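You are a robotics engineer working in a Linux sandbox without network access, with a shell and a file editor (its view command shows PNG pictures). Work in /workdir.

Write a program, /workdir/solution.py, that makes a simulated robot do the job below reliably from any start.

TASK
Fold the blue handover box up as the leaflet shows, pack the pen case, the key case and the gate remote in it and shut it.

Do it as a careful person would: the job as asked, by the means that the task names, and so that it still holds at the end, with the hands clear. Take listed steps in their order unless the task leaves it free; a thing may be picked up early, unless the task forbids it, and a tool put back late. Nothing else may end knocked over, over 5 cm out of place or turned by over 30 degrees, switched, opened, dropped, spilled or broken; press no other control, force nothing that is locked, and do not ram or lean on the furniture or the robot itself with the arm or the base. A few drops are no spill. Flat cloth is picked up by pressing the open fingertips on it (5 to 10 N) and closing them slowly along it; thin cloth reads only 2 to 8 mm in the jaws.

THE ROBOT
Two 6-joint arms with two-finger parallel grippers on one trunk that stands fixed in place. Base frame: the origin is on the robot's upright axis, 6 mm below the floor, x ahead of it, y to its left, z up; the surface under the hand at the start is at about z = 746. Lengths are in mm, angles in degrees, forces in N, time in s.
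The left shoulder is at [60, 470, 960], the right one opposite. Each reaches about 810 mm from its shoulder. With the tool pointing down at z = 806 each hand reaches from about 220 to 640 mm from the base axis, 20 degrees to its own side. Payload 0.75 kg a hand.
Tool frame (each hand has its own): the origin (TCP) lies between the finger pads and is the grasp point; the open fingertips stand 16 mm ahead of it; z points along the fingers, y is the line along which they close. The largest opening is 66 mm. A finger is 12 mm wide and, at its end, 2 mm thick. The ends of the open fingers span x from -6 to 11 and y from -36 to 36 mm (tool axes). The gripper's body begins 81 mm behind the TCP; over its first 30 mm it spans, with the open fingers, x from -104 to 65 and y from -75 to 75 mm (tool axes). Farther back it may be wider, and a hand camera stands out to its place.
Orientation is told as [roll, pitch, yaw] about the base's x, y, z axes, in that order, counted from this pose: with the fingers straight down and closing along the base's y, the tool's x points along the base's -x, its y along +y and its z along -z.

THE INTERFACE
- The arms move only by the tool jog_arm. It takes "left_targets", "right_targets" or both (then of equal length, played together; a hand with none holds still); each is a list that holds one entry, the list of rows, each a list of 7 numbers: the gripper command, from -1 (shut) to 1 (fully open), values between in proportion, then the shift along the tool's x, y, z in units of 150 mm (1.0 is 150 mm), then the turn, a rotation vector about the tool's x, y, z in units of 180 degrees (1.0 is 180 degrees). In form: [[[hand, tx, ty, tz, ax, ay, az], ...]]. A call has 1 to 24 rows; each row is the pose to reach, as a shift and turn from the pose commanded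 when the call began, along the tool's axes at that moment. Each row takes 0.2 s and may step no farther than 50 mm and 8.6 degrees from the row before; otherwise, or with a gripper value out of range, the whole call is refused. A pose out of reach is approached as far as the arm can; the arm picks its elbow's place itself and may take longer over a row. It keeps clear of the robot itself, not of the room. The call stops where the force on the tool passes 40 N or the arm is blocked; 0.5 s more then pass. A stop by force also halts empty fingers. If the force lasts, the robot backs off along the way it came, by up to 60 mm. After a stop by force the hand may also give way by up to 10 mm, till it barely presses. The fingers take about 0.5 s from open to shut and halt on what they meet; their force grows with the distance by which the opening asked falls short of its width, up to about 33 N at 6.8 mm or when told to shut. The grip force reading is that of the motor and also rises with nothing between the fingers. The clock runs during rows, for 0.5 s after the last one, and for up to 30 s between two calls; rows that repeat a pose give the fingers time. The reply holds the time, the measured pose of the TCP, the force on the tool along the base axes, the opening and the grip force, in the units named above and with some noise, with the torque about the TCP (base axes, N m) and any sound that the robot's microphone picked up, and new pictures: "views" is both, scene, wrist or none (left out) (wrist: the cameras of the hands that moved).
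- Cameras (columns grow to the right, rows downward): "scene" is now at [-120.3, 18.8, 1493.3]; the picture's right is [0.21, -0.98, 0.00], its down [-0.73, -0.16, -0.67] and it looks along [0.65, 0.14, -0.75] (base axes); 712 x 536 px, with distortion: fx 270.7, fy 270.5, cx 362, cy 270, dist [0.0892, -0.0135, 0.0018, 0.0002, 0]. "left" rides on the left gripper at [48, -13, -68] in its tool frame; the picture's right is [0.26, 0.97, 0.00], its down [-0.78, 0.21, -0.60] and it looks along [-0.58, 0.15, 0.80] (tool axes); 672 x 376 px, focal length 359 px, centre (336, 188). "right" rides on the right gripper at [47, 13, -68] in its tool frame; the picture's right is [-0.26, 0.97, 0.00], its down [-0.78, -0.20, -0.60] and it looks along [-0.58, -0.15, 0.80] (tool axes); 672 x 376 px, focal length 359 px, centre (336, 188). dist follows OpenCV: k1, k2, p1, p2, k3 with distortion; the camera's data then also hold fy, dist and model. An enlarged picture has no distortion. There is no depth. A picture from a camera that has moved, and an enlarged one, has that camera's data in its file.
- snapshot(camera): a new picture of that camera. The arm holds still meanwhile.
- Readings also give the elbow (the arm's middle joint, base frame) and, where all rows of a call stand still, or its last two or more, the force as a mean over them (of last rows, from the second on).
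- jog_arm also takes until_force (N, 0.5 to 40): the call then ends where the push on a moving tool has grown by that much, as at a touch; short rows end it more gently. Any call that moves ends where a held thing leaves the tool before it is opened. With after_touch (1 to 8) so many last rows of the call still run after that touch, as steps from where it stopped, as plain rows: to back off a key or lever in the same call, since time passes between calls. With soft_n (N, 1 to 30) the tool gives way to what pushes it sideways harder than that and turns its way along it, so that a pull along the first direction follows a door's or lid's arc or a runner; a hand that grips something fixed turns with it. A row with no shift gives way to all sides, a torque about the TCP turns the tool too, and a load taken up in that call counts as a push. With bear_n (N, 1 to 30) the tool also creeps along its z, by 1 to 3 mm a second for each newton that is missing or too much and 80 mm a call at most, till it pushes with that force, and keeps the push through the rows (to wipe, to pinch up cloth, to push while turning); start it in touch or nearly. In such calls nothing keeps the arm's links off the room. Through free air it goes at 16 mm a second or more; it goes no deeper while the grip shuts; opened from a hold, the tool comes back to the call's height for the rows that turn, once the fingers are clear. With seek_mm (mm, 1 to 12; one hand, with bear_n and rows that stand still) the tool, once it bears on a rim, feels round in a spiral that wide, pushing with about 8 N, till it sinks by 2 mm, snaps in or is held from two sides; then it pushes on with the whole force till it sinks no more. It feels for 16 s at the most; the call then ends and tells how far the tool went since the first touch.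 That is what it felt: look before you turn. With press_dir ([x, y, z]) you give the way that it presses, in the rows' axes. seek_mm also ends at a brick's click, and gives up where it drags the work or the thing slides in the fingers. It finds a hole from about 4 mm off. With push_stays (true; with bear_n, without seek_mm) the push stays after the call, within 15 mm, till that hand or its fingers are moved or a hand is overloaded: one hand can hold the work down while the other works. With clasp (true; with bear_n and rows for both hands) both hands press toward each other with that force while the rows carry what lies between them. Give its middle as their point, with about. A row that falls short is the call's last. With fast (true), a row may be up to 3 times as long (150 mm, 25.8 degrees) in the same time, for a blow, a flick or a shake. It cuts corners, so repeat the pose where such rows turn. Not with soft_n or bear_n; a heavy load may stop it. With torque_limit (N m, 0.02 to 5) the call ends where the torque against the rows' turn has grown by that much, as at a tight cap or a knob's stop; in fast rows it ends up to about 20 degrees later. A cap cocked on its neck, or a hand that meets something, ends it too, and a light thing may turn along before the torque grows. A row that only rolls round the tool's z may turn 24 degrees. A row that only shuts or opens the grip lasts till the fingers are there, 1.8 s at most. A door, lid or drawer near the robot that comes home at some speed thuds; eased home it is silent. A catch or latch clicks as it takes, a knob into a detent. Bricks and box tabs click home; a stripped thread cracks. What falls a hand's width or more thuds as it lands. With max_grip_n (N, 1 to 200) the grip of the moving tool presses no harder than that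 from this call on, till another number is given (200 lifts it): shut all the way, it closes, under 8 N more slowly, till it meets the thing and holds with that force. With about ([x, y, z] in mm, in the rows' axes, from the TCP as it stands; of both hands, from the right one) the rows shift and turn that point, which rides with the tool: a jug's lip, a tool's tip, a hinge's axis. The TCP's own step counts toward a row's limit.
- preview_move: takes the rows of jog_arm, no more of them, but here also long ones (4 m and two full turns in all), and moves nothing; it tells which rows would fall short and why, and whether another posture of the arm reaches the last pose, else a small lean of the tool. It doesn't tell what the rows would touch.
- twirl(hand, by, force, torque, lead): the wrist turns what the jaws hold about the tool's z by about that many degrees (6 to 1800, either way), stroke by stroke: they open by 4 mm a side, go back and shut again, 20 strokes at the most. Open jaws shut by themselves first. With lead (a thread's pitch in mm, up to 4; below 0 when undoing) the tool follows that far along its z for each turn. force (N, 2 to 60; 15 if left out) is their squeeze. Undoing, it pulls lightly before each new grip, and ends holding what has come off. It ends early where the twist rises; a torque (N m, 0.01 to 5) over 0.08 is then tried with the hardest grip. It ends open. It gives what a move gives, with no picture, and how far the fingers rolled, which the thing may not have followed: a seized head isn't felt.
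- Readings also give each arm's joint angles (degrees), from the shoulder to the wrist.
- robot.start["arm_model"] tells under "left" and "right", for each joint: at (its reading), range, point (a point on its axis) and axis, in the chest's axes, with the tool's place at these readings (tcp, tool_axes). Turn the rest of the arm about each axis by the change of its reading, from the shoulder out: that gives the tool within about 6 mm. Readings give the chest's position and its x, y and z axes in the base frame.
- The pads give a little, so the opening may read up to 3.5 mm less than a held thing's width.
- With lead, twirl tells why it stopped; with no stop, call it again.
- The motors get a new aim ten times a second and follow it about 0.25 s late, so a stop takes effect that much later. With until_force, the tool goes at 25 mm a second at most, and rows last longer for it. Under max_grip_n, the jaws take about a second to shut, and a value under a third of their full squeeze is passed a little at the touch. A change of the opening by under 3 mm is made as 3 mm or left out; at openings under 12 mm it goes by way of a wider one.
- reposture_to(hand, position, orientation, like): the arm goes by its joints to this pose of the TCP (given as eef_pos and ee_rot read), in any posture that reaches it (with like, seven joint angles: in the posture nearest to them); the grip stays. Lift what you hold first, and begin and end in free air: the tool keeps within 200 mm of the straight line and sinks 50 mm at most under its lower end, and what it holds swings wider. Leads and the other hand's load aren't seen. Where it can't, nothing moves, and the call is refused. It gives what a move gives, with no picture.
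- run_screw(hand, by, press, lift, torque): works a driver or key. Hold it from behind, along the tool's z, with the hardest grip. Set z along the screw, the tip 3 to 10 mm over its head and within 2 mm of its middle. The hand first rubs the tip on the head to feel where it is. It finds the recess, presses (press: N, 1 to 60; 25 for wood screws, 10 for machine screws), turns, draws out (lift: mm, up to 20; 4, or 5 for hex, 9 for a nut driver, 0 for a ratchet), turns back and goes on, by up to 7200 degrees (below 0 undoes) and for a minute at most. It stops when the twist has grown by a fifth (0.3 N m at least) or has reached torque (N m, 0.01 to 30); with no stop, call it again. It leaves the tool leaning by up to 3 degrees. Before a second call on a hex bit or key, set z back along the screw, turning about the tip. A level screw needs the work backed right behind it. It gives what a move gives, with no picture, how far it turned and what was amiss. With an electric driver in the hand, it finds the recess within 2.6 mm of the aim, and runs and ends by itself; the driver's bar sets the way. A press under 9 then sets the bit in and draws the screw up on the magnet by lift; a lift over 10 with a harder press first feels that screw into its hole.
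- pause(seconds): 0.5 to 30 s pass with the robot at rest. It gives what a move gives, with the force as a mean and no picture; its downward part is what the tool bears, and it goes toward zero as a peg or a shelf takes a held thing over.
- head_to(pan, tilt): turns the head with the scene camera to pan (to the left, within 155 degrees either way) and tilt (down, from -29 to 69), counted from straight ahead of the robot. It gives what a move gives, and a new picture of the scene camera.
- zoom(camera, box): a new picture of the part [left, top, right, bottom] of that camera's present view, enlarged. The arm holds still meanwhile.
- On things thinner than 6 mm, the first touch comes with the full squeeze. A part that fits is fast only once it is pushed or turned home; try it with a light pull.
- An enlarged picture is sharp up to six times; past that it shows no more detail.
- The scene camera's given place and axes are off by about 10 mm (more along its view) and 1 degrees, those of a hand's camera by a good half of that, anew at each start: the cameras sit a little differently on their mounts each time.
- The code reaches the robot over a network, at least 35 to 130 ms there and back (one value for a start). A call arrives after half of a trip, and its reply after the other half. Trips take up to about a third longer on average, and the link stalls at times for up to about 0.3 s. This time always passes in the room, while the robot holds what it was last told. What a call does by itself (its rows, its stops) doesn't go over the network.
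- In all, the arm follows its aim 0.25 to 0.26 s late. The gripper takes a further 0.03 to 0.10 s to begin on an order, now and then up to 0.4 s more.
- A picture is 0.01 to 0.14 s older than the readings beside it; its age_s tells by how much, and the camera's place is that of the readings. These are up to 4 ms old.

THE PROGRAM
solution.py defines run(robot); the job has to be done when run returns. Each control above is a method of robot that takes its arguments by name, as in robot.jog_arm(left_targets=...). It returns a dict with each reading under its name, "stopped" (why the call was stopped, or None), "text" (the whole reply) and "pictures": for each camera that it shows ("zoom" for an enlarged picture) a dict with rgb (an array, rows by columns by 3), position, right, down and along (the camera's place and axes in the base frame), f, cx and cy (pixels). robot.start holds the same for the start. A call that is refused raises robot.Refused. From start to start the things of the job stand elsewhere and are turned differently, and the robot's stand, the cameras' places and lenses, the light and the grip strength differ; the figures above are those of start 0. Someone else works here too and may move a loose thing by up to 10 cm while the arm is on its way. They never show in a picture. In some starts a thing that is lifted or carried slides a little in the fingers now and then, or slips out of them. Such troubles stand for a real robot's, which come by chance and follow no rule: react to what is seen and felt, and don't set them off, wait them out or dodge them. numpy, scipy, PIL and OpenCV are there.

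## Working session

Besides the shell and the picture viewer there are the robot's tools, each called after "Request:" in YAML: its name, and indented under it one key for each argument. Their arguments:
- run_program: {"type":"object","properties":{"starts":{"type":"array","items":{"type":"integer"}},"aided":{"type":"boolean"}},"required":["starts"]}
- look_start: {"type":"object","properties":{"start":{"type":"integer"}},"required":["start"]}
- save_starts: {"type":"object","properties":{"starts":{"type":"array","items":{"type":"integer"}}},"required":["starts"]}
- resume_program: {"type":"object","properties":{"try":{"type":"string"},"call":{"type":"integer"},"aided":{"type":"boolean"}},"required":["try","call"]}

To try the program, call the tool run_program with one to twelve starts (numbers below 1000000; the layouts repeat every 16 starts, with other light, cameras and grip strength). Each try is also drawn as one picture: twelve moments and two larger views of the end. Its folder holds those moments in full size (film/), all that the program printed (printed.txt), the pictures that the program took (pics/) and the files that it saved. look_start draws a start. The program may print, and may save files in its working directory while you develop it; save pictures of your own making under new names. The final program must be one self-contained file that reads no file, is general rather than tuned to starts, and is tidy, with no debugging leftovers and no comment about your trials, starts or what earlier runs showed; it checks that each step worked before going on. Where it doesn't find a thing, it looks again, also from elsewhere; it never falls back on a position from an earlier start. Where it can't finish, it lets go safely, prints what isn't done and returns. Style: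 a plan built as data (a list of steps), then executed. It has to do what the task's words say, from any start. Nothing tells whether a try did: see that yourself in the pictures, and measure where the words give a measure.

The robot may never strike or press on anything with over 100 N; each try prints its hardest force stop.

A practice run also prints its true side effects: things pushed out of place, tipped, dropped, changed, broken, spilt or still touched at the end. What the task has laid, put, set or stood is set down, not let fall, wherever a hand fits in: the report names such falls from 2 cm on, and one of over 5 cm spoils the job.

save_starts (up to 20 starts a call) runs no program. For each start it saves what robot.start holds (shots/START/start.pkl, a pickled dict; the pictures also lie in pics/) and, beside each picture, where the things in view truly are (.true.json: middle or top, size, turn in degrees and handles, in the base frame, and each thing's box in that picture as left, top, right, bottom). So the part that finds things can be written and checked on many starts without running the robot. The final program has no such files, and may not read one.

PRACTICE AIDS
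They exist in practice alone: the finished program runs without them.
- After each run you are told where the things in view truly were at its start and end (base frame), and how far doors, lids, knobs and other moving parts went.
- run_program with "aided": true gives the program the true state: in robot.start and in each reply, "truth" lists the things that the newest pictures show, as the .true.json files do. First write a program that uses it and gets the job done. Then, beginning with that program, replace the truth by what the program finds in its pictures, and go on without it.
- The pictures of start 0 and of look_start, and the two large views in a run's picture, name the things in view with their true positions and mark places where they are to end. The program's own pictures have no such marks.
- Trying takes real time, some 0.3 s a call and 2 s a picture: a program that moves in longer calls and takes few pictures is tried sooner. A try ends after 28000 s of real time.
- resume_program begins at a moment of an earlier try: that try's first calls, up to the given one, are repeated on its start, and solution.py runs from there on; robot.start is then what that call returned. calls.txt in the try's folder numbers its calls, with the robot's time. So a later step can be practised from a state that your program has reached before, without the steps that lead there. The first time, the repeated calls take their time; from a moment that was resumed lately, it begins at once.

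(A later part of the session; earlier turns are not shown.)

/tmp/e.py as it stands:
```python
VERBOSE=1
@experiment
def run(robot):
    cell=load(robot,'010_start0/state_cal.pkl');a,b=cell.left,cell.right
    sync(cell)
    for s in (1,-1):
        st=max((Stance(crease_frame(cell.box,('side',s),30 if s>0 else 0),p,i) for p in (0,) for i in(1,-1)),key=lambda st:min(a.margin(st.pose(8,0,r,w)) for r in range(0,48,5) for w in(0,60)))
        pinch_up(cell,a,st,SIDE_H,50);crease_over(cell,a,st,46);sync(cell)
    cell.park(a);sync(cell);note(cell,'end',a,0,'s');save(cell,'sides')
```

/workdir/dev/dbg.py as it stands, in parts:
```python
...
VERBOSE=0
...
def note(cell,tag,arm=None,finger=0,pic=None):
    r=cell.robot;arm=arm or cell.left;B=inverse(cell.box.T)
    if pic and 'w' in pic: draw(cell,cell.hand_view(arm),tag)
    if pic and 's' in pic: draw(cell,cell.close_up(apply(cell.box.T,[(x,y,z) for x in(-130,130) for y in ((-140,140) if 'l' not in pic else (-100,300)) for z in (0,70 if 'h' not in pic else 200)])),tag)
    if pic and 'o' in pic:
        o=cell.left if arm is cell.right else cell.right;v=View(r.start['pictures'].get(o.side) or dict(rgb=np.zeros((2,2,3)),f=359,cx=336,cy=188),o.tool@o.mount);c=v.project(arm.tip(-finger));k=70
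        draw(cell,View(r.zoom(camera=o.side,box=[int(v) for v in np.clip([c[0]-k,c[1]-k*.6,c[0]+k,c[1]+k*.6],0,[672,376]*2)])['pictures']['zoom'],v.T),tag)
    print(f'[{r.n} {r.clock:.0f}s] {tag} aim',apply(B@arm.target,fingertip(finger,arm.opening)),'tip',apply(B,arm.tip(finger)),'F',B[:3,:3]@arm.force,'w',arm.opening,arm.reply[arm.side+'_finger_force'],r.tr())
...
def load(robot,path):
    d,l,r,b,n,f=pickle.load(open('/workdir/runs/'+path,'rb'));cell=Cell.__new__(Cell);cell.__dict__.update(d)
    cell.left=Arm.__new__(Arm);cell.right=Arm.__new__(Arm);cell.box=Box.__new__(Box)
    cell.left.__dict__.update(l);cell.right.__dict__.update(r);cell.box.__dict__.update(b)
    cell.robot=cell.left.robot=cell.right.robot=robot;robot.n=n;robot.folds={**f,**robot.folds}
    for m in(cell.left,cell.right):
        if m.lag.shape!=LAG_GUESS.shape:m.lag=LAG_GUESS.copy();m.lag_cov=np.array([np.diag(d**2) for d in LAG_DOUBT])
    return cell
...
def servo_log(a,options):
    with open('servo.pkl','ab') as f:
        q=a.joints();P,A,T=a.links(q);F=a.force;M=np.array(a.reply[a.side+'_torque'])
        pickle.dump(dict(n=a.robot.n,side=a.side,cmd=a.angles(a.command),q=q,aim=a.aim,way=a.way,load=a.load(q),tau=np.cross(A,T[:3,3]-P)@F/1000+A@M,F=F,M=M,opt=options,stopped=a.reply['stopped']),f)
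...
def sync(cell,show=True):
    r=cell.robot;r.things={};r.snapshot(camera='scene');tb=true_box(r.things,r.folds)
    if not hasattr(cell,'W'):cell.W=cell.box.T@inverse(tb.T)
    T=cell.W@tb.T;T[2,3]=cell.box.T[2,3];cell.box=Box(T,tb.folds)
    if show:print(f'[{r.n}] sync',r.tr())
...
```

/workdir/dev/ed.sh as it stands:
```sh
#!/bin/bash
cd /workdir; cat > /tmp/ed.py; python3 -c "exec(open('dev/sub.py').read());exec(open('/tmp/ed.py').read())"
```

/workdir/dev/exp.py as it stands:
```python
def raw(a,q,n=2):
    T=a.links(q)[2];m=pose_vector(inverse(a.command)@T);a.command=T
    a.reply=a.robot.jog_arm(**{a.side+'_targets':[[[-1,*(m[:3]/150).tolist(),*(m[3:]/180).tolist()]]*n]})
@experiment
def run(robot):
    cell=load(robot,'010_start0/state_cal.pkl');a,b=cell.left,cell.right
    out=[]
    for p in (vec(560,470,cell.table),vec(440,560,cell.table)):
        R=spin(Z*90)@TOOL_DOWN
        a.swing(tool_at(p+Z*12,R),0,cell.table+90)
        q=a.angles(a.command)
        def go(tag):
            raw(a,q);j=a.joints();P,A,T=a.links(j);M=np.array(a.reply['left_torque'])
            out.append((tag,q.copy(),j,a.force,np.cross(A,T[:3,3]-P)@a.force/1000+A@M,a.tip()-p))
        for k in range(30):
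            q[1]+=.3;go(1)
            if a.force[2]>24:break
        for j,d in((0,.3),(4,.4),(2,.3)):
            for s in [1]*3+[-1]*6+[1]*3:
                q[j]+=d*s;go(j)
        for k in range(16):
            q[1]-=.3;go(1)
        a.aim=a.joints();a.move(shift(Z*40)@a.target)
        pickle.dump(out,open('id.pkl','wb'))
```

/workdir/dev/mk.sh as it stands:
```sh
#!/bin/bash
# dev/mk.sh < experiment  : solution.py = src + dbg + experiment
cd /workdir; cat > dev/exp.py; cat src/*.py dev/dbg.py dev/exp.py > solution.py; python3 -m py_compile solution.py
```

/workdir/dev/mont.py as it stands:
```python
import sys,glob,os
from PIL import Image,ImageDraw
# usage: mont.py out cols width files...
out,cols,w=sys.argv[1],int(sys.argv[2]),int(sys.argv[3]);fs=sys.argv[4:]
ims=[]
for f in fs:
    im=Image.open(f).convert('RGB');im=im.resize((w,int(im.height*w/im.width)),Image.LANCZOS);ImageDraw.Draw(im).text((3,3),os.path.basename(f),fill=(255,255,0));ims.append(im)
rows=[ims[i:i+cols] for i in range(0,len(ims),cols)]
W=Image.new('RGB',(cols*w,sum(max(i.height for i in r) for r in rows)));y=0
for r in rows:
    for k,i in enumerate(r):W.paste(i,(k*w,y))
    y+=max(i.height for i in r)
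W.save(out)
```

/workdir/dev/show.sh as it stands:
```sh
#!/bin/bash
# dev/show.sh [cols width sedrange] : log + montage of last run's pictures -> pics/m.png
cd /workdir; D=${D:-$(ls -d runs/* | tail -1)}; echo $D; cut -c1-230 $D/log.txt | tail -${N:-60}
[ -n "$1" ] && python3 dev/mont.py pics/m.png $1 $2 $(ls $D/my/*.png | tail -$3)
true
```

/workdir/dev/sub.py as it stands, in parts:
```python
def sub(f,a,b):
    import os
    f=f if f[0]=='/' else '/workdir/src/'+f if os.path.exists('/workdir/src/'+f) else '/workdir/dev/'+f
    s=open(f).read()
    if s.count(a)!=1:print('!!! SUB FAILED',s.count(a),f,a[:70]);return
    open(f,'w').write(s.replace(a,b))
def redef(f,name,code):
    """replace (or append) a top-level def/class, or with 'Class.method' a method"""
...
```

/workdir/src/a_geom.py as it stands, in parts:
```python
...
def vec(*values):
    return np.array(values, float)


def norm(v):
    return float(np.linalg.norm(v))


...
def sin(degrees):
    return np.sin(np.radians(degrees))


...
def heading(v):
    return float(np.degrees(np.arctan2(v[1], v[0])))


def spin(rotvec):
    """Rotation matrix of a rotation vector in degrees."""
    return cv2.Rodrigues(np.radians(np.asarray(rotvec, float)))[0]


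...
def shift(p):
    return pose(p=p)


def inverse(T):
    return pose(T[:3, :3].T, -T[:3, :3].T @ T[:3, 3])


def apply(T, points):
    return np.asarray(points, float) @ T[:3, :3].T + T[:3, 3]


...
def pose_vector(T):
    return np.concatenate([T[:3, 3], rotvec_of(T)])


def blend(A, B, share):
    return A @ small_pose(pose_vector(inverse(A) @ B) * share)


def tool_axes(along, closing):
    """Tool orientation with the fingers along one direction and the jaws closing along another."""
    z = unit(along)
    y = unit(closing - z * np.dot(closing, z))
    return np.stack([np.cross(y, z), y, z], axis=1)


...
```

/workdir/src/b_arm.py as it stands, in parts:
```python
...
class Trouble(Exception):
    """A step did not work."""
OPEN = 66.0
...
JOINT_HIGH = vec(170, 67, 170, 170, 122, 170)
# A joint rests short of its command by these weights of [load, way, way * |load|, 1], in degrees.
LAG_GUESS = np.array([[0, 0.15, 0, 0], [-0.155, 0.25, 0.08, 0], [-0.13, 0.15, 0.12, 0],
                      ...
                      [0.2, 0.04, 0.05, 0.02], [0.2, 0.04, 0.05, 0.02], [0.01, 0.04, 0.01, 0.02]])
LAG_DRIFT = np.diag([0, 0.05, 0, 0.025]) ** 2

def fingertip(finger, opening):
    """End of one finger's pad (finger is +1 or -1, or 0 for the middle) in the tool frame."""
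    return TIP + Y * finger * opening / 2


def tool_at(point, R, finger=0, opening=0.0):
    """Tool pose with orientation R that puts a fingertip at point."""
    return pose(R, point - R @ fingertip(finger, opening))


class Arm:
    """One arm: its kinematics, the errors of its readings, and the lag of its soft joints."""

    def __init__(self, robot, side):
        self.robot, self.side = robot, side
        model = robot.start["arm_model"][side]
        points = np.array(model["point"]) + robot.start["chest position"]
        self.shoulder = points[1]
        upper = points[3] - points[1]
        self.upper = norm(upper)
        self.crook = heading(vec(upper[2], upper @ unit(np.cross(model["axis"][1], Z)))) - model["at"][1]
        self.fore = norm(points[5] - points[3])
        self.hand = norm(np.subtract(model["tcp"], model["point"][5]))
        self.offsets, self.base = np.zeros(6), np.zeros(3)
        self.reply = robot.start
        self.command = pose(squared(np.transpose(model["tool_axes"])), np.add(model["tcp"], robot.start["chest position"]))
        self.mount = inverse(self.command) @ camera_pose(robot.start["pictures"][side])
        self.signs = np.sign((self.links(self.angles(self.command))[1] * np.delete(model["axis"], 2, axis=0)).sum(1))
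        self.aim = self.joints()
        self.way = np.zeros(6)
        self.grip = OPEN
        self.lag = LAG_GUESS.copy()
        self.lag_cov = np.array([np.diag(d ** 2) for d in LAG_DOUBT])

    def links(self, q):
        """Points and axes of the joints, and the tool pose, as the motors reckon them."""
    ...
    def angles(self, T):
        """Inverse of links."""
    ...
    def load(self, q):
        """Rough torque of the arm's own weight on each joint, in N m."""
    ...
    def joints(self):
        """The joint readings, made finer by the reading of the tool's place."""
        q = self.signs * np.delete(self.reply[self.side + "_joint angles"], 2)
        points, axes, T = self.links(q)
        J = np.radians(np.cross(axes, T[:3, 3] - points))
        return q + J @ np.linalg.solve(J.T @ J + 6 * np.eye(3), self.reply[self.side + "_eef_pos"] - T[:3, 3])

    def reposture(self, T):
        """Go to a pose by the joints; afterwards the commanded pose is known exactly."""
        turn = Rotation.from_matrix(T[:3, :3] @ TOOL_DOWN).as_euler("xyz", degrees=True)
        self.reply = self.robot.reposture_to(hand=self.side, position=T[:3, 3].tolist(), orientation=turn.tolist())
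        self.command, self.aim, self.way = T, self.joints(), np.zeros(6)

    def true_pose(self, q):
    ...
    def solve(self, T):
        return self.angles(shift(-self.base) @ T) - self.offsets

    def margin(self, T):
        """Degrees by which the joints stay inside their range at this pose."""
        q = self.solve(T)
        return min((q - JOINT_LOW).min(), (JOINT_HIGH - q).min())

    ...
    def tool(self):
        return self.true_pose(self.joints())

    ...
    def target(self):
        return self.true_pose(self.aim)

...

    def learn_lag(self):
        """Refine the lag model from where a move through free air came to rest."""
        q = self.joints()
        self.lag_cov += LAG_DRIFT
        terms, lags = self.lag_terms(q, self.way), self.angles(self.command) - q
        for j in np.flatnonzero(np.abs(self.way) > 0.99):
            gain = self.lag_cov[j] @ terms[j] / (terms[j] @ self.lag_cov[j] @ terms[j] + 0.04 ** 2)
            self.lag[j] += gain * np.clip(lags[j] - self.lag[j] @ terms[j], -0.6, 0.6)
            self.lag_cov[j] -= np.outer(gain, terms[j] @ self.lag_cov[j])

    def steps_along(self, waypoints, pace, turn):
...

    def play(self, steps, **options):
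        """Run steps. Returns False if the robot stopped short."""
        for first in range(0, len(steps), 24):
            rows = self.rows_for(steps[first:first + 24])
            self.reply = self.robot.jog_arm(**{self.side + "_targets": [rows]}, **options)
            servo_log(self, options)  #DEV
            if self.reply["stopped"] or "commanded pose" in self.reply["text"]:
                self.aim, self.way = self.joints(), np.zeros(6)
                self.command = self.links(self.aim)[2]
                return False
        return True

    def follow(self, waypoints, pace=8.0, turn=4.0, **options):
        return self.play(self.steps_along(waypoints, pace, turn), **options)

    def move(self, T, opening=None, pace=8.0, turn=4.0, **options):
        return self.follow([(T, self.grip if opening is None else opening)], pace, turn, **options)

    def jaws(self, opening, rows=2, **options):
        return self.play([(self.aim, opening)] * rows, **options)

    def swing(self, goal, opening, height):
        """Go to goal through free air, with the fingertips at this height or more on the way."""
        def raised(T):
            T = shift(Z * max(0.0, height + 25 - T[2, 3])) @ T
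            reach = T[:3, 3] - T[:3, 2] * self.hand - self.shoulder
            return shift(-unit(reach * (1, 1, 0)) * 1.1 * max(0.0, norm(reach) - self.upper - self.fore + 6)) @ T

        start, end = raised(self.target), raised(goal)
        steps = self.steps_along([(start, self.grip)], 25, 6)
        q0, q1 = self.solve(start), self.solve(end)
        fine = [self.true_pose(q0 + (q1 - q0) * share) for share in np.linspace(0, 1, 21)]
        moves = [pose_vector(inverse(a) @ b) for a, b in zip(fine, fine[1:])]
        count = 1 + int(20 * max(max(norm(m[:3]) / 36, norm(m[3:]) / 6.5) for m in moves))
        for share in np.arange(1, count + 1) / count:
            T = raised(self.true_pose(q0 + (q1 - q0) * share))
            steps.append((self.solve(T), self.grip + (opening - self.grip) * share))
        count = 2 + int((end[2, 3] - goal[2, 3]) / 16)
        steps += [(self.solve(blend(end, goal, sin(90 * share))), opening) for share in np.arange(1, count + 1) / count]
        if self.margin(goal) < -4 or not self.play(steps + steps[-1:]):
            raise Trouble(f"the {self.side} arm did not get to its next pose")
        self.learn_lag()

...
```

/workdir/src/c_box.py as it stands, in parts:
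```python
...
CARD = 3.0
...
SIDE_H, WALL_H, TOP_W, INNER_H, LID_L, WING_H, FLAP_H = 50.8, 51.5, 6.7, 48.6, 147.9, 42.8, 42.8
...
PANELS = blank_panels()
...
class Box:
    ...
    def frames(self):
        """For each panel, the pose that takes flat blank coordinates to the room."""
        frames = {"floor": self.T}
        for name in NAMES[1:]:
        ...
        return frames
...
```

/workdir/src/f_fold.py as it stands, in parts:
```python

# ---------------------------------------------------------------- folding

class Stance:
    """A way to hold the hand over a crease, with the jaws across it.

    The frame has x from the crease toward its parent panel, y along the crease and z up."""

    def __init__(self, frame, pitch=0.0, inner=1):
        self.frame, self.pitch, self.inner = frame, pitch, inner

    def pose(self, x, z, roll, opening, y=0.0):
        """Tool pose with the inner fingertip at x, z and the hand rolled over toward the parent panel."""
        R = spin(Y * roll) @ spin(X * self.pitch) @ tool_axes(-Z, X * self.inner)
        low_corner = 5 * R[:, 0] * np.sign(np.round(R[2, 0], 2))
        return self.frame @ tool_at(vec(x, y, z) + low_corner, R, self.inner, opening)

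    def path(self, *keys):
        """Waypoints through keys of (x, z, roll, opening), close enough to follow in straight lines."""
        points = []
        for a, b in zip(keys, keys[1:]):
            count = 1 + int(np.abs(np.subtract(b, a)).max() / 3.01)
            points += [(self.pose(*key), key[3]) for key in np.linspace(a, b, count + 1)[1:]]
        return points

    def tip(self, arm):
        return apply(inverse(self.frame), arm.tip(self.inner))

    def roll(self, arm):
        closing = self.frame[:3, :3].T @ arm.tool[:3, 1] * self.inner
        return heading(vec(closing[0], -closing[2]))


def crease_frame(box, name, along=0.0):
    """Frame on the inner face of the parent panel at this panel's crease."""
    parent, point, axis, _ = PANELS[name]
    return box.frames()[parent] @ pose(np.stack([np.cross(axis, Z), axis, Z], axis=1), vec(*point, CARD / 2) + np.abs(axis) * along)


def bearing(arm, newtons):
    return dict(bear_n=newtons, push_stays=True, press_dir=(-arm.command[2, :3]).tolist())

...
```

```bash
cd /workdir
dev/ed.sh <<'E'
f='b_arm.py'
sub(f,'''LAG_DRIFT = np.diag([0, 0.05, 0, 0.025]) ** 2''','''# Degrees by which each joint gives under one newton metre.
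GIVE = vec(0.95, 0.216, 0.22, 3.0, 0.7, 3.0)''')
s=open('src/b_arm.py').read();sub(f,s[s.index('# A joint rests'):s.index('# Degrees by which')],'''# A joint rests short of its command by these weights of [weight, way, way * |load|], in degrees.
LAG_GUESS = np.array([[0, 0.15, 0], [-0.155, 0.25, 0.08], [-0.13, 0.15, 0.13],
                      [-0.3, 0.15, 0], [-0.3, 0.25, 0], [0, 0.2, 0]])
LAG_DOUBT = np.array([[0.01, 0.03, 0.01], [0.04, 0.1, 0.03], [0.05, 0.1, 0.04],
                      [0.2, 0.04, 0.05], [0.2, 0.04, 0.05], [0.01, 0.04, 0.01]])
''')
sub(f,'''class Arm:''','''class Goal:
    """A tool pose and opening, and the force that one of the fingertips is to exert there."""

    def __init__(self, T, opening, force=(0, 0, 0), finger=0):
        self.T, self.opening = T, opening
        self.wrench = np.concatenate([force, np.cross(T[:3, :3] @ fingertip(finger, opening), force)])


class Arm:''')
sub(f,'''        self.way = np.zeros(6)
        self.grip = OPEN''','''        self.way, self.lead, self.trim, self.wrench = np.zeros((4, 6))
        self.grip = OPEN''')
sub(f,"        self.command, self.aim, self.way = T, self.joints(), np.zeros(6)\n","""        self.command, self.aim = T, self.joints()
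        self.way, self.trim, self.wrench = np.zeros((3, 6))
        self.lead = self.angles(T) - self.aim
""")
redef(f,'Arm.lag_terms','''
    def lag_terms(self, q, effort=0.0):
        weight = self.load(q)
        return np.stack([weight, self.way, self.way * np.abs(weight - effort)], axis=1)
''')
redef(f,'Arm.learn_lag','''
    def learn_lag(self):
        """Refine the lag model from where a move through free air came to rest."""
        q = self.joints()
        terms, lags = self.lag_terms(q), self.angles(self.command) - q
        for j in np.flatnonzero(np.abs(self.way) > 0.99):
            gain = self.lag_cov[j] @ terms[j] / (terms[j] @ self.lag_cov[j] @ terms[j] + 0.12 ** 2)
            self.lag[j] += gain * np.clip(lags[j] - self.lag[j] @ terms[j], -0.6, 0.6)
            self.lag_cov[j] -= np.outer(gain, terms[j] @ self.lag_cov[j])
''')
redef(f,'Arm.steps_along','''
    def steps_along(self, goals, pace, turn):
        """Joint angles, opening and wrench, row by row, along straight lines through goals."""
        steps, T, grip, wrench = [], self.target, self.grip, self.wrench
        for goal in goals:
            if self.margin(goal.T) < -4:
                raise Trouble(f"the {self.side} arm cannot reach its next pose")
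            move = pose_vector(inverse(T) @ goal.T)
            count = max(1, int(np.ceil(max(norm(move[:3]) / pace, norm(move[3:]) / turn))))
            for share in np.arange(1, count + 1) / count:
                steps.append((self.solve(blend(T, goal.T, share)), grip + (goal.opening - grip) * share,
                              wrench + (goal.wrench - wrench) * share))
            T, grip, wrench = goal.T, goal.opening, goal.wrench
        return steps
''')
redef(f,'Arm.rows_for','''
    def advance(self, step):
        """Move the commanded pose on by a row, ahead of the joints by their lag and give. Returns the lead still owed."""
        q, self.grip, self.wrench = step
        self.way, self.aim = np.clip(self.way + (q - self.aim) / 0.08, -1, 1), q
        points, axes, T = self.links(q)
        effort = (np.cross(axes, T[:3, 3] - points) @ self.wrench[:3] + axes @ self.wrench[3:]) / 1000
        lead = (self.lag * self.lag_terms(q, effort)).sum(1) + GIVE * effort + self.trim
        self.lead = self.lead + np.clip(lead - self.lead, -0.8, 0.8)
        self.command = self.links(q + self.lead)[2]
        return np.abs(lead - self.lead).max()
''')
redef(f,'Arm.play','''
    def play(self, steps, **options):
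        """Run steps. Returns False if the robot stopped short."""
        steps = list(steps)
        while steps:
            rows, origin = [], inverse(self.command)
            length = 24 if len(steps) > 32 or len(steps) < 23 else len(steps) - 9
            while steps and len(rows) < length:
                if self.advance(steps[0]) < 0.01 or len(steps) > 1:
                    steps.pop(0)
                move = pose_vector(origin @ self.command)
                rows.append([float(np.clip(2 * self.grip / OPEN - 1, -1, 1)), *(move[:3] / 150).tolist(), *(move[3:] / 180).tolist()])
            self.reply = self.robot.jog_arm(**{self.side + "_targets": [rows]}, **options)
            servo_log(self, options)  #DEV
            if self.reply["stopped"] or "commanded pose" in self.reply["text"]:
                self.aim = self.joints()
                self.way, self.lead, self.trim, self.wrench = np.zeros((4, 6))
                self.command = self.links(self.aim)[2]
                return False
        return True
''')
redef(f,'Arm.follow','''
    def follow(self, goals, pace=8.0, turn=4.0, **options):
        return self.play(self.steps_along(goals, pace, turn), **options)
''')
sub(f,"self.follow([(T, self.grip if","self.follow([Goal(T, self.grip if")
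sub(f,"[(self.aim, opening)] * rows","[(self.aim, opening, self.wrench)] * rows")
sub(f,"steps = self.steps_along([(start, self.grip)], 25, 6)","self.trim, self.wrench = np.zeros((2, 6))\n        steps = self.steps_along([Goal(start, self.grip)], 25, 6)")
sub(f,"(opening - self.grip) * share))","(opening - self.grip) * share, self.wrench))")
sub(f,"sin(90 * share))), opening)","sin(90 * share))), opening, self.wrench)")
redef(f,'Arm.settle','''
    def settle(self, within=1.5, tries=4):
        """Lean on the command till the tool is within so many millimetres of its target."""
        for _ in range(tries):
            miss = pose_vector(inverse(self.target) @ self.tool)
            print('   settle', self.side, miss) if VERBOSE else 0  #DEV
            if norm(miss[:3]) < within and norm(miss[3:]) < within / 2:
                return
            short = self.aim - self.joints()
            against = short * self.way < -0.08
            self.way = np.where(against, np.sign(short) * 0.5, self.way)
            self.trim = self.trim + np.where(against, 0, np.clip(short, -2, 2))
            self.jaws(self.grip, rows=1)
''')
sub('dbg.py',"        if m.lag.shape!=LAG_GUESS.shape:m.lag=LAG_GUESS.copy();m.lag_cov=np.array([np.diag(d**2) for d in LAG_DOUBT])",
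"        if not hasattr(m,'lead'):m.lag=LAG_GUESS.copy();m.lag_cov=np.array([np.diag(d**2) for d in LAG_DOUBT]);m.trim,m.wrench=np.zeros((2,6));m.lead=m.angles(m.command)-m.aim")
open('src/f_fold.py','w').write('''

# ---------------------------------------------------------------- folding

class Stance:
    """A way to hold the hand over a crease, with the jaws across it.

    The frame has x from the crease toward its parent panel, y along the crease and z up."""

    def __init__(self, frame, pitch=0.0, inner=1):
        self.frame, self.pitch, self.inner = frame, pitch, inner

    def pose(self, x, z, roll, opening):
        """Tool pose with the inner fingertip at x, z and the hand rolled over toward the parent panel."""
        R = spin(Y * roll) @ spin(X * self.pitch) @ tool_axes(-Z, X * self.inner)
        low_corner = 5 * R[:, 0] * np.sign(np.round(R[2, 0], 2))
        return self.frame @ tool_at(vec(x, 0, z + 1.7 * max(0.0, sin(roll))) + low_corner, R, self.inner, opening)

    def path(self, *keys):
        """Goals through keys of (x, z, roll, opening, press), close enough to follow in straight lines."""
        goals = []
        for a, b in zip(keys, keys[1:]):
            count = 1 + int(np.abs(np.subtract(b, a)).max() / 3.01)
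            goals += [Goal(self.pose(*key[:4]), key[3], -Z * key[4], self.inner) for key in np.linspace(a, b, count + 1)[1:]]
        return goals

    def tip(self, arm):
        return apply(inverse(self.frame), arm.tip(self.inner))

    def roll(self, arm):
        closing = self.frame[:3, :3].T @ arm.tool[:3, 1] * self.inner
        return heading(vec(closing[0], -closing[2]))


def crease_frame(box, name, along=0.0):
    """Frame on the inner face of the parent panel at this panel's crease."""
    parent, point, axis, _ = PANELS[name]
    return box.frames()[parent] @ pose(np.stack([np.cross(axis, Z), axis, Z], axis=1), vec(*point, CARD / 2) + np.abs(axis) * along)


def squeezing(goals, opening):
    """The same goals with the jaws told to close further than the card lets them."""
    for goal in goals:
        goal.opening = opening
    return goals


def pinch_up(cell, arm, stance, length, roll):
    """Press the parent panel with one finger, pinch the flat panel's edge with the other and roll it up."""
    x, wide, dip = 7.0, length + 15, -2.0
    arm.swing(stance.pose(x, 9, dip, wide), wide, cell.table + 90)
    arm.settle(2)
    arm.follow(stance.path((x, 9, dip, wide, 0), (x, 0, dip, wide, 0), (x, 0, dip, wide, 14)), pace=2)
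    note(cell, f'pressed {stance.roll(arm):.1f}', arm, stance.inner)  #DEV
    stance.frame = stance.frame @ shift(Z * np.clip(stance.tip(arm)[2], -3, 3))
    dip += np.clip(dip - stance.roll(arm), -2, 2)
    arm.follow(stance.path((x, 0, dip, wide, 14), (x, 0, dip, length + x, 14)))
    note(cell, f'near {stance.roll(arm):.1f}', arm, stance.inner)  #DEV
    arm.jaws(length - 15, rows=3, max_grip_n=10)
    note(cell, f'pinched {stance.roll(arm):.1f}', arm, stance.inner)  #DEV
    if arm.opening < length - 4:
        raise Trouble("the finger missed the panel's edge")
    arm.follow(squeezing(stance.path((x, 0, dip, length + x, 14), (x, 0, roll, length + 2, 14)), arm.grip))
    arm.reply = arm.robot.pause(seconds=4)
    note(cell, 'rolled', arm, stance.inner, 'w')  #DEV
    if arm.opening < length - 10:
        raise Trouble("the panel's edge slipped off the finger")
    arm.follow(stance.path((x, 0, roll, length + 2, 14), (x, 0, roll - 6, length + 8, 8), (x, 0, 0, length + 8, 8)), max_grip_n=200)
    note(cell, 'back', arm, stance.inner)  #DEV


def crease_over(cell, arm, stance, roll):
    """With the inner fingertip in the crease, shut the jaws on the raised panel and bend it past upright."""
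    arm.follow(stance.path((7, 0, 0, arm.grip, 12), (4, 0, 0, 0, 12)))
    note(cell, 'shut', arm, stance.inner)  #DEV
    arm.follow(stance.path((4, 0, 0, 0, 12), (4, 0, roll, 0, 8)))
    arm.reply = arm.robot.pause(seconds=9)
    note(cell, f'over {stance.roll(arm):.1f}', arm, stance.inner)  #DEV
    arm.follow(stance.path((4, 0, roll, 0, 8), (4, 0, 0, 0, 3), (4, 0, -3, 24, 0), (8, 12, -3, 28, 0)))
    arm.move(shift(Z * 60) @ arm.target, pace=12)
''')
E
dev/mk.sh < /tmp/e.py
```

```text
(no output)
```

Request:
resume_program:
  try: "010_start0"
  call: 40
  aided: true

```text
start 0: the program ran to its end; ended at 116 s after 11 calls; force stops 0; side effects: keybox is still touched; picture: runs/029_start0/film.png
truly, at the start (base frame, mm): blue handover box middle [463.0, 194.0, 748.0], turned -6.0 degrees; pen case middle [538.0, -149.0, 761.0], turned -81.0 degrees; blue handover box inside top [464.0, 196.0, 749.0], turned -6.0 degrees; key case middle [408.0, -139.0, 761.0], turned -78.0 degrees; gate remote middle [477.0, -176.0, 760.0], turned -90.0 degrees; blue handover box left front ear middle [333.0, 103.0, 748.0], turned to -0.0 degrees (shut 90.0, open 0.0); blue handover box left side middle [344.0, 207.0, 748.0], turned to 0.0 degrees (shut 90.0, open 0.0); handover goods tray middle [475.0, -156.0, 751.0], turned -83.0 degrees; blue handover box front wall middle [452.0, 90.0, 748.0], turned to -0.0 degrees (shut 90.0, open 0.0); blue handover box wall top middle [449.0, 61.0, 748.0], turned to -0.0 degrees (shut 90.0, open 0.0); blue handover box left back ear middle [356.0, 311.0, 748.0], turned to 0.0 degrees (shut 90.0, open 0.0); blue handover box inner wall middle [446.0, 33.0, 748.0], turned to -0.0 degrees (shut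 90.0, open 0.0); blue handover box back wall middle [475.0, 298.0, 748.0], turned to -0.0 degrees (shut 90.0, open 0.0); blue handover box right front ear middle [571.0, 77.0, 748.0], turned to -0.0 degrees (shut 90.0, open 0.0); blue handover box right side middle [582.0, 181.0, 748.0], turned to 0.0 degrees (shut 90.0, open 0.0); blue handover box left lid wing middle [377.0, 412.0, 748.0], turned to 0.0 degrees (shut 90.0, open 0.0)
truly, at the end (base frame, mm): blue handover box middle [465.0, 194.0, 748.0], turned -6.0 degrees; gate remote middle [477.0, -176.0, 760.0], turned -90.0 degrees; blue handover box right side middle [584.0, 181.0, 749.0], turned to 2.7 degrees (shut 90.0, open 0.0); blue handover box right front ear middle [573.0, 77.0, 749.0], turned to 0.0 degrees (shut 90.0, open 0.0); blue handover box front wall middle [454.0, 90.0, 748.0], turned to 0.0 degrees (shut 90.0, open 0.0); handover box leaflet middle [829.0, 181.0, 879.0], turned -79.0 degrees; handover goods tray middle [475.0, -156.0, 751.0], turned -83.0 degrees
truly, parts that move: blue handover box left front ear turns from 90 (shut) to 0 (open) degrees: -0 at the start, -0 to -0 on the way, -0 at the end; blue handover box left side turns from 90 (shut) to 0 (open) degrees: 0 at the start, 0 to 0 on the way, 0 at the end; blue handover box front wall turns from 90 (shut) to 0 (open) degrees: -0 at the start, -0 to -0 on the way, 0 at the end; blue handover box wall top turns from 90 (shut) to 0 (open) degrees: -0 at the start, -0 to -0 on the way, -0 at the end; blue handover box left back ear turns from 90 (shut) to 0 (open) degrees: 0 at the start, 0 to 0 on the way, 0 at the end; blue handover box inner wall turns from 90 (shut) to 0 (open) degrees: -0 at the start, -0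 to -0 on the way, -0 at the end; blue handover box back wall turns from 90 (shut) to 0 (open) degrees: -0 at the start, -0 to -0 on the way, 0 at the end; blue handover box right front ear turns from 90 (shut) to 0 (open) degrees: -0 at the start, -0 to -0 on the way, 0 at the end
```

```bash
cd /workdir && dev/show.sh 3 500 9
```

```text
runs/029_start0
[41] sync box[463, 194, 748],-6,t0 
   settle left [-4.7  1.6 -3.2 -0.6 -0.4  0.4]
   settle left [-0.5  0.7  0.3 -0.2  0.1  0. ]
[45 97s] pressed -1.9 aim [86.9 30.   1.5] tip [86.3 30.5  2.5] F [ 1.5 -1.1 18.3] w 66.0 0.2 box[464, 194, 748],-6,t0 
[46 98s] near -1.3 aim [85.9 30.   2.5] tip [87.9 30.3  2.7] F [10.6 -4.7 11.5] w 60.1 7.9 box[465, 194, 748],-6,t0 R=0.9
[47 104s] pinched -1.3 aim [85.9 30.   2.5] tip [87.9 30.4  2.6] F [ 9.6 -3.  12.1] w 60.1 8.3 box[465, 194, 748],-6,t0 R=0.9
[50 113s] rolled aim [92.1 30.   9.8] tip [87.  31.2  3.3] F [ 3.1 -0.6 10.3] w 37.0 0.1 box[465, 194, 748],-6,t0 R=2.7
Traceback (most recent call last):
  File "solution.py", line 876, in run
    try: f(robot)
         ~^^^^^^^
  File "solution.py", line 906, in run
    pinch_up(cell,a,st,SIDE_H,50);crease_over(cell,a,st,46);sync(cell)
    ~~~~~~~~^^^^^^^^^^^^^^^^^^^^^
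  File "solution.py", line 790, in pinch_up
    raise Trouble("the panel's edge slipped off the finger")
<run_path>.Trouble: the panel's edge slipped off the finger
```

```bash
cd /workdir && dev/mk.sh <<'E'
@experiment
def run(robot):
    cell=load(robot,'010_start0/state_cal.pkl');a,b=cell.left,cell.right;arm=a
    sync(cell)
    stance=Stance(crease_frame(cell.box,('side',1),30),0,-1);length=SIDE_H;P=22
    x, wide, dip = 8.0, length + 15, -2.0
    arm.swing(stance.pose(x, 9, dip, wide), wide, cell.table + 90)
    arm.settle(2)
    arm.follow(stance.path((x, 9, dip, wide, 0), (x, 0, dip, wide, 0), (x, 0, dip, wide, P-4)), pace=2)
    N=lambda t:note(cell, f'{t} {stance.roll(arm):.1f} o{apply(inverse(stance.frame),arm.tip(-stance.inner))[::2]}', arm, stance.inner)
    N('pressed')
    stance.frame = stance.frame @ shift(Z * np.clip(stance.tip(arm)[2], -3, 3))
    dip += np.clip(dip - stance.roll(arm), -2, 2)
    arm.follow(stance.path((x, 0, dip, wide, P), (x, 0, dip, length + x+2, P)))
    N('near')
    arm.jaws(length - 15, rows=1, max_grip_n=14);N('pinched')
    r=dip
    for r1 in (3,9,16,24,32,40,48):
        arm.follow(squeezing(stance.path((x, 0, r, length + x-r*.08, P), (x, 0, r1, length + x-r1*.08, P)), arm.grip));r=r1;N('roll')
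        if arm.opening<45:break
    arm.reply = arm.robot.pause(seconds=4);N('held')
    arm.follow(stance.path((x, 0, r, length + 4, P), (x, 0, r - 6, length + 10, 10), (x, 0, 0, length + 10, P)));N('back')
    for w in(48,40,30,20,10,0):
        arm.follow(stance.path((x,0,0,arm.grip,P),(x if w>10 else 4,0,0,w,P)));N('close')
E
```

```text
(no output)
```

Request:
resume_program:
  try: "010_start0"
  call: 40
  aided: true

```text
start 0: the program ran to its end; ended at 128 s after 21 calls; force stops 0; side effects: keybox is still touched; picture: runs/030_start0/film.png
truly, at the start (base frame, mm): blue handover box middle [463.0, 194.0, 748.0], turned -6.0 degrees; pen case middle [538.0, -149.0, 761.0], turned -81.0 degrees; blue handover box inside top [464.0, 196.0, 749.0], turned -6.0 degrees; key case middle [408.0, -139.0, 761.0], turned -78.0 degrees; gate remote middle [477.0, -176.0, 760.0], turned -90.0 degrees; blue handover box left front ear middle [333.0, 103.0, 748.0], turned to -0.0 degrees (shut 90.0, open 0.0); blue handover box left side middle [344.0, 207.0, 748.0], turned to 0.0 degrees (shut 90.0, open 0.0); handover goods tray middle [475.0, -156.0, 751.0], turned -83.0 degrees; blue handover box front wall middle [452.0, 90.0, 748.0], turned to -0.0 degrees (shut 90.0, open 0.0); blue handover box wall top middle [449.0, 61.0, 748.0], turned to -0.0 degrees (shut 90.0, open 0.0); blue handover box left back ear middle [356.0, 311.0, 748.0], turned to 0.0 degrees (shut 90.0, open 0.0); blue handover box inner wall middle [446.0, 33.0, 748.0], turned to -0.0 degrees (shut 90.0, open 0.0); blue handover box back wall middle [475.0, 298.0, 748.0], turned to -0.0 degrees (shut 90.0, open 0.0); blue handover box right front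 ear middle [571.0, 77.0, 748.0], turned to -0.0 degrees (shut 90.0, open 0.0); blue handover box right side middle [582.0, 181.0, 748.0], turned to 0.0 degrees (shut 90.0, open 0.0); blue handover box left lid wing middle [377.0, 412.0, 748.0], turned to 0.0 degrees (shut 90.0, open 0.0)
truly, at the end (base frame, mm): blue handover box middle [460.0, 195.0, 748.0], turned -6.0 degrees; gate remote middle [477.0, -176.0, 760.0], turned -90.0 degrees; blue handover box back wall middle [471.0, 299.0, 748.0], turned to 0.0 degrees (shut 90.0, open 0.0); blue handover box right lid wing middle [590.0, 390.0, 748.0], turned to 0.0 degrees (shut 90.0, open 0.0); blue handover box lid middle [481.0, 398.0, 748.0], turned to -0.0 degrees (shut 90.0, open 0.0); blue handover box left back ear middle [352.0, 311.0, 748.0], turned to 0.0 degrees (shut 90.0, open 0.0); blue handover box left lid wing middle [373.0, 413.0, 748.0], turned to 0.0 degrees (shut 90.0, open 0.0); handover box leaflet middle [829.0, 181.0, 879.0], turned -79.0 degrees; blue handover box lid flap middle [491.0, 493.0, 748.0], turned to 0.0 degrees (shut 90.0, open 0.0); handover goods tray middle [475.0, -156.0, 751.0], turned -83.0 degrees
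truly, parts that move: blue handover box left front ear turns from 90 (shut) to 0 (open) degrees: -0 at the start, -0 to -0 on the way, -0 at the end; blue handover box left side turns from 90 (shut) to 0 (open) degrees: 0 at the start, 0 to 0 on the way, 0 at the end; blue handover box front wall turns from 90 (shut) to 0 (open) degrees: -0 at the start, -0 to 0.1 on the way, 0.1 at the end; blue handover box wall top turns from 90 (shut) to 0 (open) degrees: -0 at the start, -0 to -0 on the way, 0 at the end; blue handover box left back ear turns from 90 (shut) to 0 (open) degrees: 0 at the start, 0 to 0 on the way, 0 at the end; blue handover box inner wall turns from 90 (shut) to 0 (open) degrees: -0 at the start, -0 to -0 on the way, 0 at the end; blue handover box back wall turns from 90 (shut) to 0 (open) degrees: -0 at the start, -0 to -0 on the way, 0 at the end; blue handover box right front ear turns from 90 (shut) to 0 (open) degrees: -0 at the start, -0 to 0.1 on the way, 0.1 at the end
```

```bash
cd /workdir && dev/show.sh
```

```text
runs/030_start0
[41] sync box[463, 194, 748],-6,t0 
[47 99s] pressed -1.7 o[-58.2  -1.1] aim [85.9 30.   1.5] tip [86.2 31.   2.4] F [-5.6  1.9 19.3] w 66.0 0.2 box[463, 194, 748],-6,t0 
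[48 100s] near -2.1 o[-53.5  -2. ] aim [85.9 30.   2.4] tip [86.4 30.9  2.6] F [ 6.9 -2.  17.3] w 61.1 0.7 box[464, 194, 748],-6,t0 
[49 106s] pinched -2.0 o[-53.   -1.9] aim [86.2 30.   2.4] tip [86.6 30.9  2.7] F [ 7.4 -1.8 16.4] w 60.4 13.0 box[464, 194, 748],-6,t0 
[50 107s] roll 3.4 o[-52.4   4. ] aim [85.2 30.   2.5] tip [86.5 31.   2.8] F [10.7 -5.2 14.5] w 60.1 12.1 box[464, 194, 748],-6,t0 R=6.6
[51 108s] roll 9.1 o[-50.6  10.1] aim [85.2 30.   2.5] tip [85.7 31.4  3. ] F [11.5 -3.6 12.7] w 59.7 12.6 box[464, 194, 748],-6,t0 R=13.6
[52 110s] roll 14.7 o[-28.    9.4] aim [96.7 30.   5.9] tip [87.8 31.2  2.9] F [ 1.  -0.5 16.4] w 35.3 0.0 box[464, 194, 748],-6,t0 
[53 114s] held 14.8 o[-28.    9.5] aim [96.8 30.   6. ] tip [88.2 31.3  2.9] F [ 1.  -1.1 14.8] w 35.0 0.1 box[464, 194, 748],-6,t0 
[54 117s] back -0.0 o[-49.8   0.1] aim [86.5 30.   2.4] tip [84.1 31.8  2.5] F [-7.1  1.9 21. ] w 59.7 0.5 box[460, 195, 748],-6,t0 
[55 118s] close 0.2 o[-40.5   0.3] aim [86.2 30.   2.4] tip [87.  31.8  2.6] F [ 9.3 -2.6 15.1] w 47.5 0.0 box[460, 195, 748],-6,t0 
[56 120s] close 0.4 o[-33.3   0.6] aim [86.2 30.   2.4] tip [87.7 31.7  2.7] F [ 9.7 -4.  14.7] w 39.6 0.1 box[460, 195, 748],-6,t0 
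[57 121s] close 0.6 o[-25.6   0.5] aim [85.3 30.   2.4] tip [88.2 31.9  2.6] F [ 6.4 -1.5 13.6] w 31.4 0.0 box[461, 195, 748],-6,t0 
[58 123s] close 0.4 o[-13.7   0.5] aim [86.2 30.   2.4] tip [88.2 32.1  2.7] F [ 9.3 -2.9 13.5] w 19.5 0.1 box[461, 195, 748],-6,t0 
[59 124s] close 0.1 o[-5.9  0.2] aim [89.9 30.   2.4] tip [89.7 32.   2.6] F [ 7.1 -1.6 16. ] w 10.2 0.0 box[461, 195, 748],-6,t0 
[60 126s] close -0.0 o[2.9 0.4] aim [90.  30.   2.4] tip [91.1 32.5  2.8] F [ 8.4 -3.8 14.8] w 0.0 26.0 box[460, 195, 748],-6,t0 
```

```bash
cd /workdir && python3 - <<'E'
s=open('dev/exp.py').read()
s=s.replace("""    arm.jaws(length - 15, rows=1, max_grip_n=14);N('pinched')
""","""    arm.follow(squeezing(stance.path((x, 0, dip, length+x+1, P), (x, 0, dip-1.2, length + x+1, P)),length-15),max_grip_n=4);N('dip')
    arm.follow(squeezing(stance.path((x, 0, dip-1.2, length+x+1, P), (x, 0, dip-.7, length + x+1, P)),length-15),max_grip_n=14);N('pinched')
""")
open('/tmp/e2.py','w').write(s)
E
dev/mk.sh < /tmp/e2.py
```

```text
(no output)
```

Request:
resume_program:
  try: "010_start0"
  call: 40
  aided: true

```text
start 0: the program ran to its end; ended at 124 s after 21 calls; force stops 0; side effects: keybox right side is still touched; picture: runs/031_start0/film.png
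truly, at the start (base frame, mm): blue handover box middle [463.0, 194.0, 748.0], turned -6.0 degrees; pen case middle [538.0, -149.0, 761.0], turned -81.0 degrees; blue handover box inside top [464.0, 196.0, 749.0], turned -6.0 degrees; key case middle [408.0, -139.0, 761.0], turned -78.0 degrees; gate remote middle [477.0, -176.0, 760.0], turned -90.0 degrees; blue handover box left front ear middle [333.0, 103.0, 748.0], turned to -0.0 degrees (shut 90.0, open 0.0); blue handover box left side middle [344.0, 207.0, 748.0], turned to 0.0 degrees (shut 90.0, open 0.0); handover goods tray middle [475.0, -156.0, 751.0], turned -83.0 degrees; blue handover box front wall middle [452.0, 90.0, 748.0], turned to -0.0 degrees (shut 90.0, open 0.0); blue handover box wall top middle [449.0, 61.0, 748.0], turned to -0.0 degrees (shut 90.0, open 0.0); blue handover box left back ear middle [356.0, 311.0, 748.0], turned to 0.0 degrees (shut 90.0, open 0.0); blue handover box inner wall middle [446.0, 33.0, 748.0], turned to -0.0 degrees (shut 90.0, open 0.0); blue handover box back wall middle [475.0, 298.0, 748.0], turned to -0.0 degrees (shut 90.0, open 0.0); blue handover box right front ear middle [571.0, 77.0, 748.0], turned to -0.0 degrees (shut 90.0, open 0.0); blue handover box right side middle [582.0, 181.0, 748.0], turned to 0.0 degrees (shut 90.0, open 0.0); blue handover box left lid wing middle [377.0, 412.0, 748.0], turned to 0.0 degrees (shut 90.0, open 0.0)
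truly, at the end (base frame, mm): blue handover box middle [456.0, 196.0, 748.0], turned -6.0 degrees; gate remote middle [477.0, -176.0, 760.0], turned -90.0 degrees; blue handover box back wall middle [466.0, 300.0, 748.0], turned to 0.1 degrees (shut 90.0, open 0.0); blue handover box right lid wing middle [584.0, 392.0, 748.0], turned to 0.0 degrees (shut 90.0, open 0.0); blue handover box lid middle [476.0, 399.0, 748.0], turned to -0.1 degrees (shut 90.0, open 0.0); blue handover box left back ear middle [347.0, 312.0, 748.0], turned to 0.0 degrees (shut 90.0, open 0.0); blue handover box left lid wing middle [367.0, 413.0, 748.0], turned to 0.0 degrees (shut 90.0, open 0.0); handover box leaflet middle [829.0, 181.0, 879.0], turned -79.0 degrees; blue handover box lid flap middle [485.0, 494.0, 748.0], turned to 0.0 degrees (shut 90.0, open 0.0); handover goods tray middle [475.0, -156.0, 751.0], turned -83.0 degrees
truly, parts that move: blue handover box left front ear turns from 90 (shut) to 0 (open) degrees: -0 at the start, -0 to -0 on the way, -0 at the end; blue handover box left side turns from 90 (shut) to 0 (open) degrees: 0 at the start, 0 to 0 on the way, 0 at the end; blue handover box front wall turns from 90 (shut) to 0 (open) degrees: -0 at the start, -0 to 0.2 on the way, 0.2 at the end; blue handover box wall top turns from 90 (shut) to 0 (open) degrees: -0 at the start, -0 to -0 on the way, -0 at the end; blue handover box left back ear turns from 90 (shut) to 0 (open) degrees: 0 at the start, 0 to 0 on the way, 0 at the end; blue handover box inner wall turns from 90 (shut) to 0 (open) degrees: -0 at the start, -0 to -0 on the way, -0 at the end; blue handover box back wall turns from 90 (shut) to 0 (open) degrees: -0 at the start, -0 to 0.1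 on the way, 0.1 at the end; blue handover box right front ear turns from 90 (shut) to 0 (open) degrees: -0 at the start, -0 to 0.1 on the way, 0.1 at the end
```

```bash
cd /workdir && dev/show.sh
```

```text
runs/031_start0
[41] sync box[463, 194, 748],-6,t0 
[47 99s] pressed -1.7 o[-58.2  -1.1] aim [85.9 30.   1.5] tip [86.2 31.   2.4] F [-5.6  1.9 19.3] w 66.0 0.2 box[463, 194, 748],-6,t0 
[48 100s] near -2.1 o[-53.5  -2. ] aim [85.9 30.   2.4] tip [86.4 30.9  2.6] F [ 6.9 -2.  17.3] w 61.1 0.7 box[464, 194, 748],-6,t0 
[49 102s] dip -2.6 o[-52.5  -2.2] aim [88.  30.   2.3] tip [90.8 31.5  2.8] F [10.5 -3.5 17.7] w 55.8 10.8 box[463, 194, 748],-6,t0 
[50 103s] pinched -2.3 o[-52.3  -1.8] aim [88.2 30.   2.3] tip [91.  31.5  2.8] F [ 5.1 -2.8 15. ] w 55.4 12.7 box[463, 194, 748],-6,t0 R=0.6
[51 104s] roll 3.5 o[-50.    3.8] aim [88.2 30.   2.6] tip [90.  32.   2.9] F [ 1.1 -0.1 12.8] w 54.1 13.2 box[462, 194, 748],-6,t0 R=6.7
[52 106s] roll 8.3 o[-34.4   5.6] aim [96.4 30.   4.3] tip [91.8 32.4  2.7] F [-2.8  0.4 15.6] w 37.0 1.7 box[462, 194, 748],-6,t0 
[53 110s] held 8.2 o[-33.1   5.4] aim [97.2 30.   4.4] tip [92.2 32.4  2.7] F [-4.4  1.6 16.9] w 35.3 0.1 box[462, 194, 748],-6,t0 
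[54 112s] back 0.4 o[-52.6   0.5] aim [85.8 30.   2.4] tip [85.5 33.1  2.5] F [-5.7  2.  19.5] w 61.1 0.1 box[456, 196, 748],-6,t0 
[55 114s] close 0.0 o[-40.5   0.4] aim [85.7 30.   2.4] tip [86.  33.2  2.7] F [ 6.9 -2.9 15.1] w 48.5 0.1 box[456, 196, 748],-6,t0 
[56 115s] close 0.3 o[-33.1   0.4] aim [86.3 30.   2.4] tip [87.8 33.3  2.6] F [ 8.8 -3.6 15.6] w 39.3 0.1 box[456, 196, 748],-6,t0 
[57 117s] close 0.4 o[-22.6   0.4] aim [86.6 30.   2.4] tip [87.9 33.3  2.6] F [ 1.6 -0.3 14.3] w 28.7 0.0 box[456, 196, 748],-6,t0 
[58 119s] close 0.6 o[-14.2   0.4] aim [86.2 30.   2.4] tip [88.7 33.1  2.6] F [ 5.9 -1.5 13.5] w 19.5 0.1 box[457, 195, 748],-6,t0 
[59 120s] close 0.4 o[-7.1  0.5] aim [89.9 30.   2.4] tip [90.9 33.2  2.8] F [-0.7 -0.2 13.4] w 10.2 3.2 box[456, 195, 748],-5,t0 
[60 122s] close 0.0 o[3.6 0.3] aim [90.  30.   2.4] tip [90.4 33.7  2.7] F [ 6.2 -1.6 15.3] w 0.0 17.0 box[456, 196, 748],-6,t0 
```

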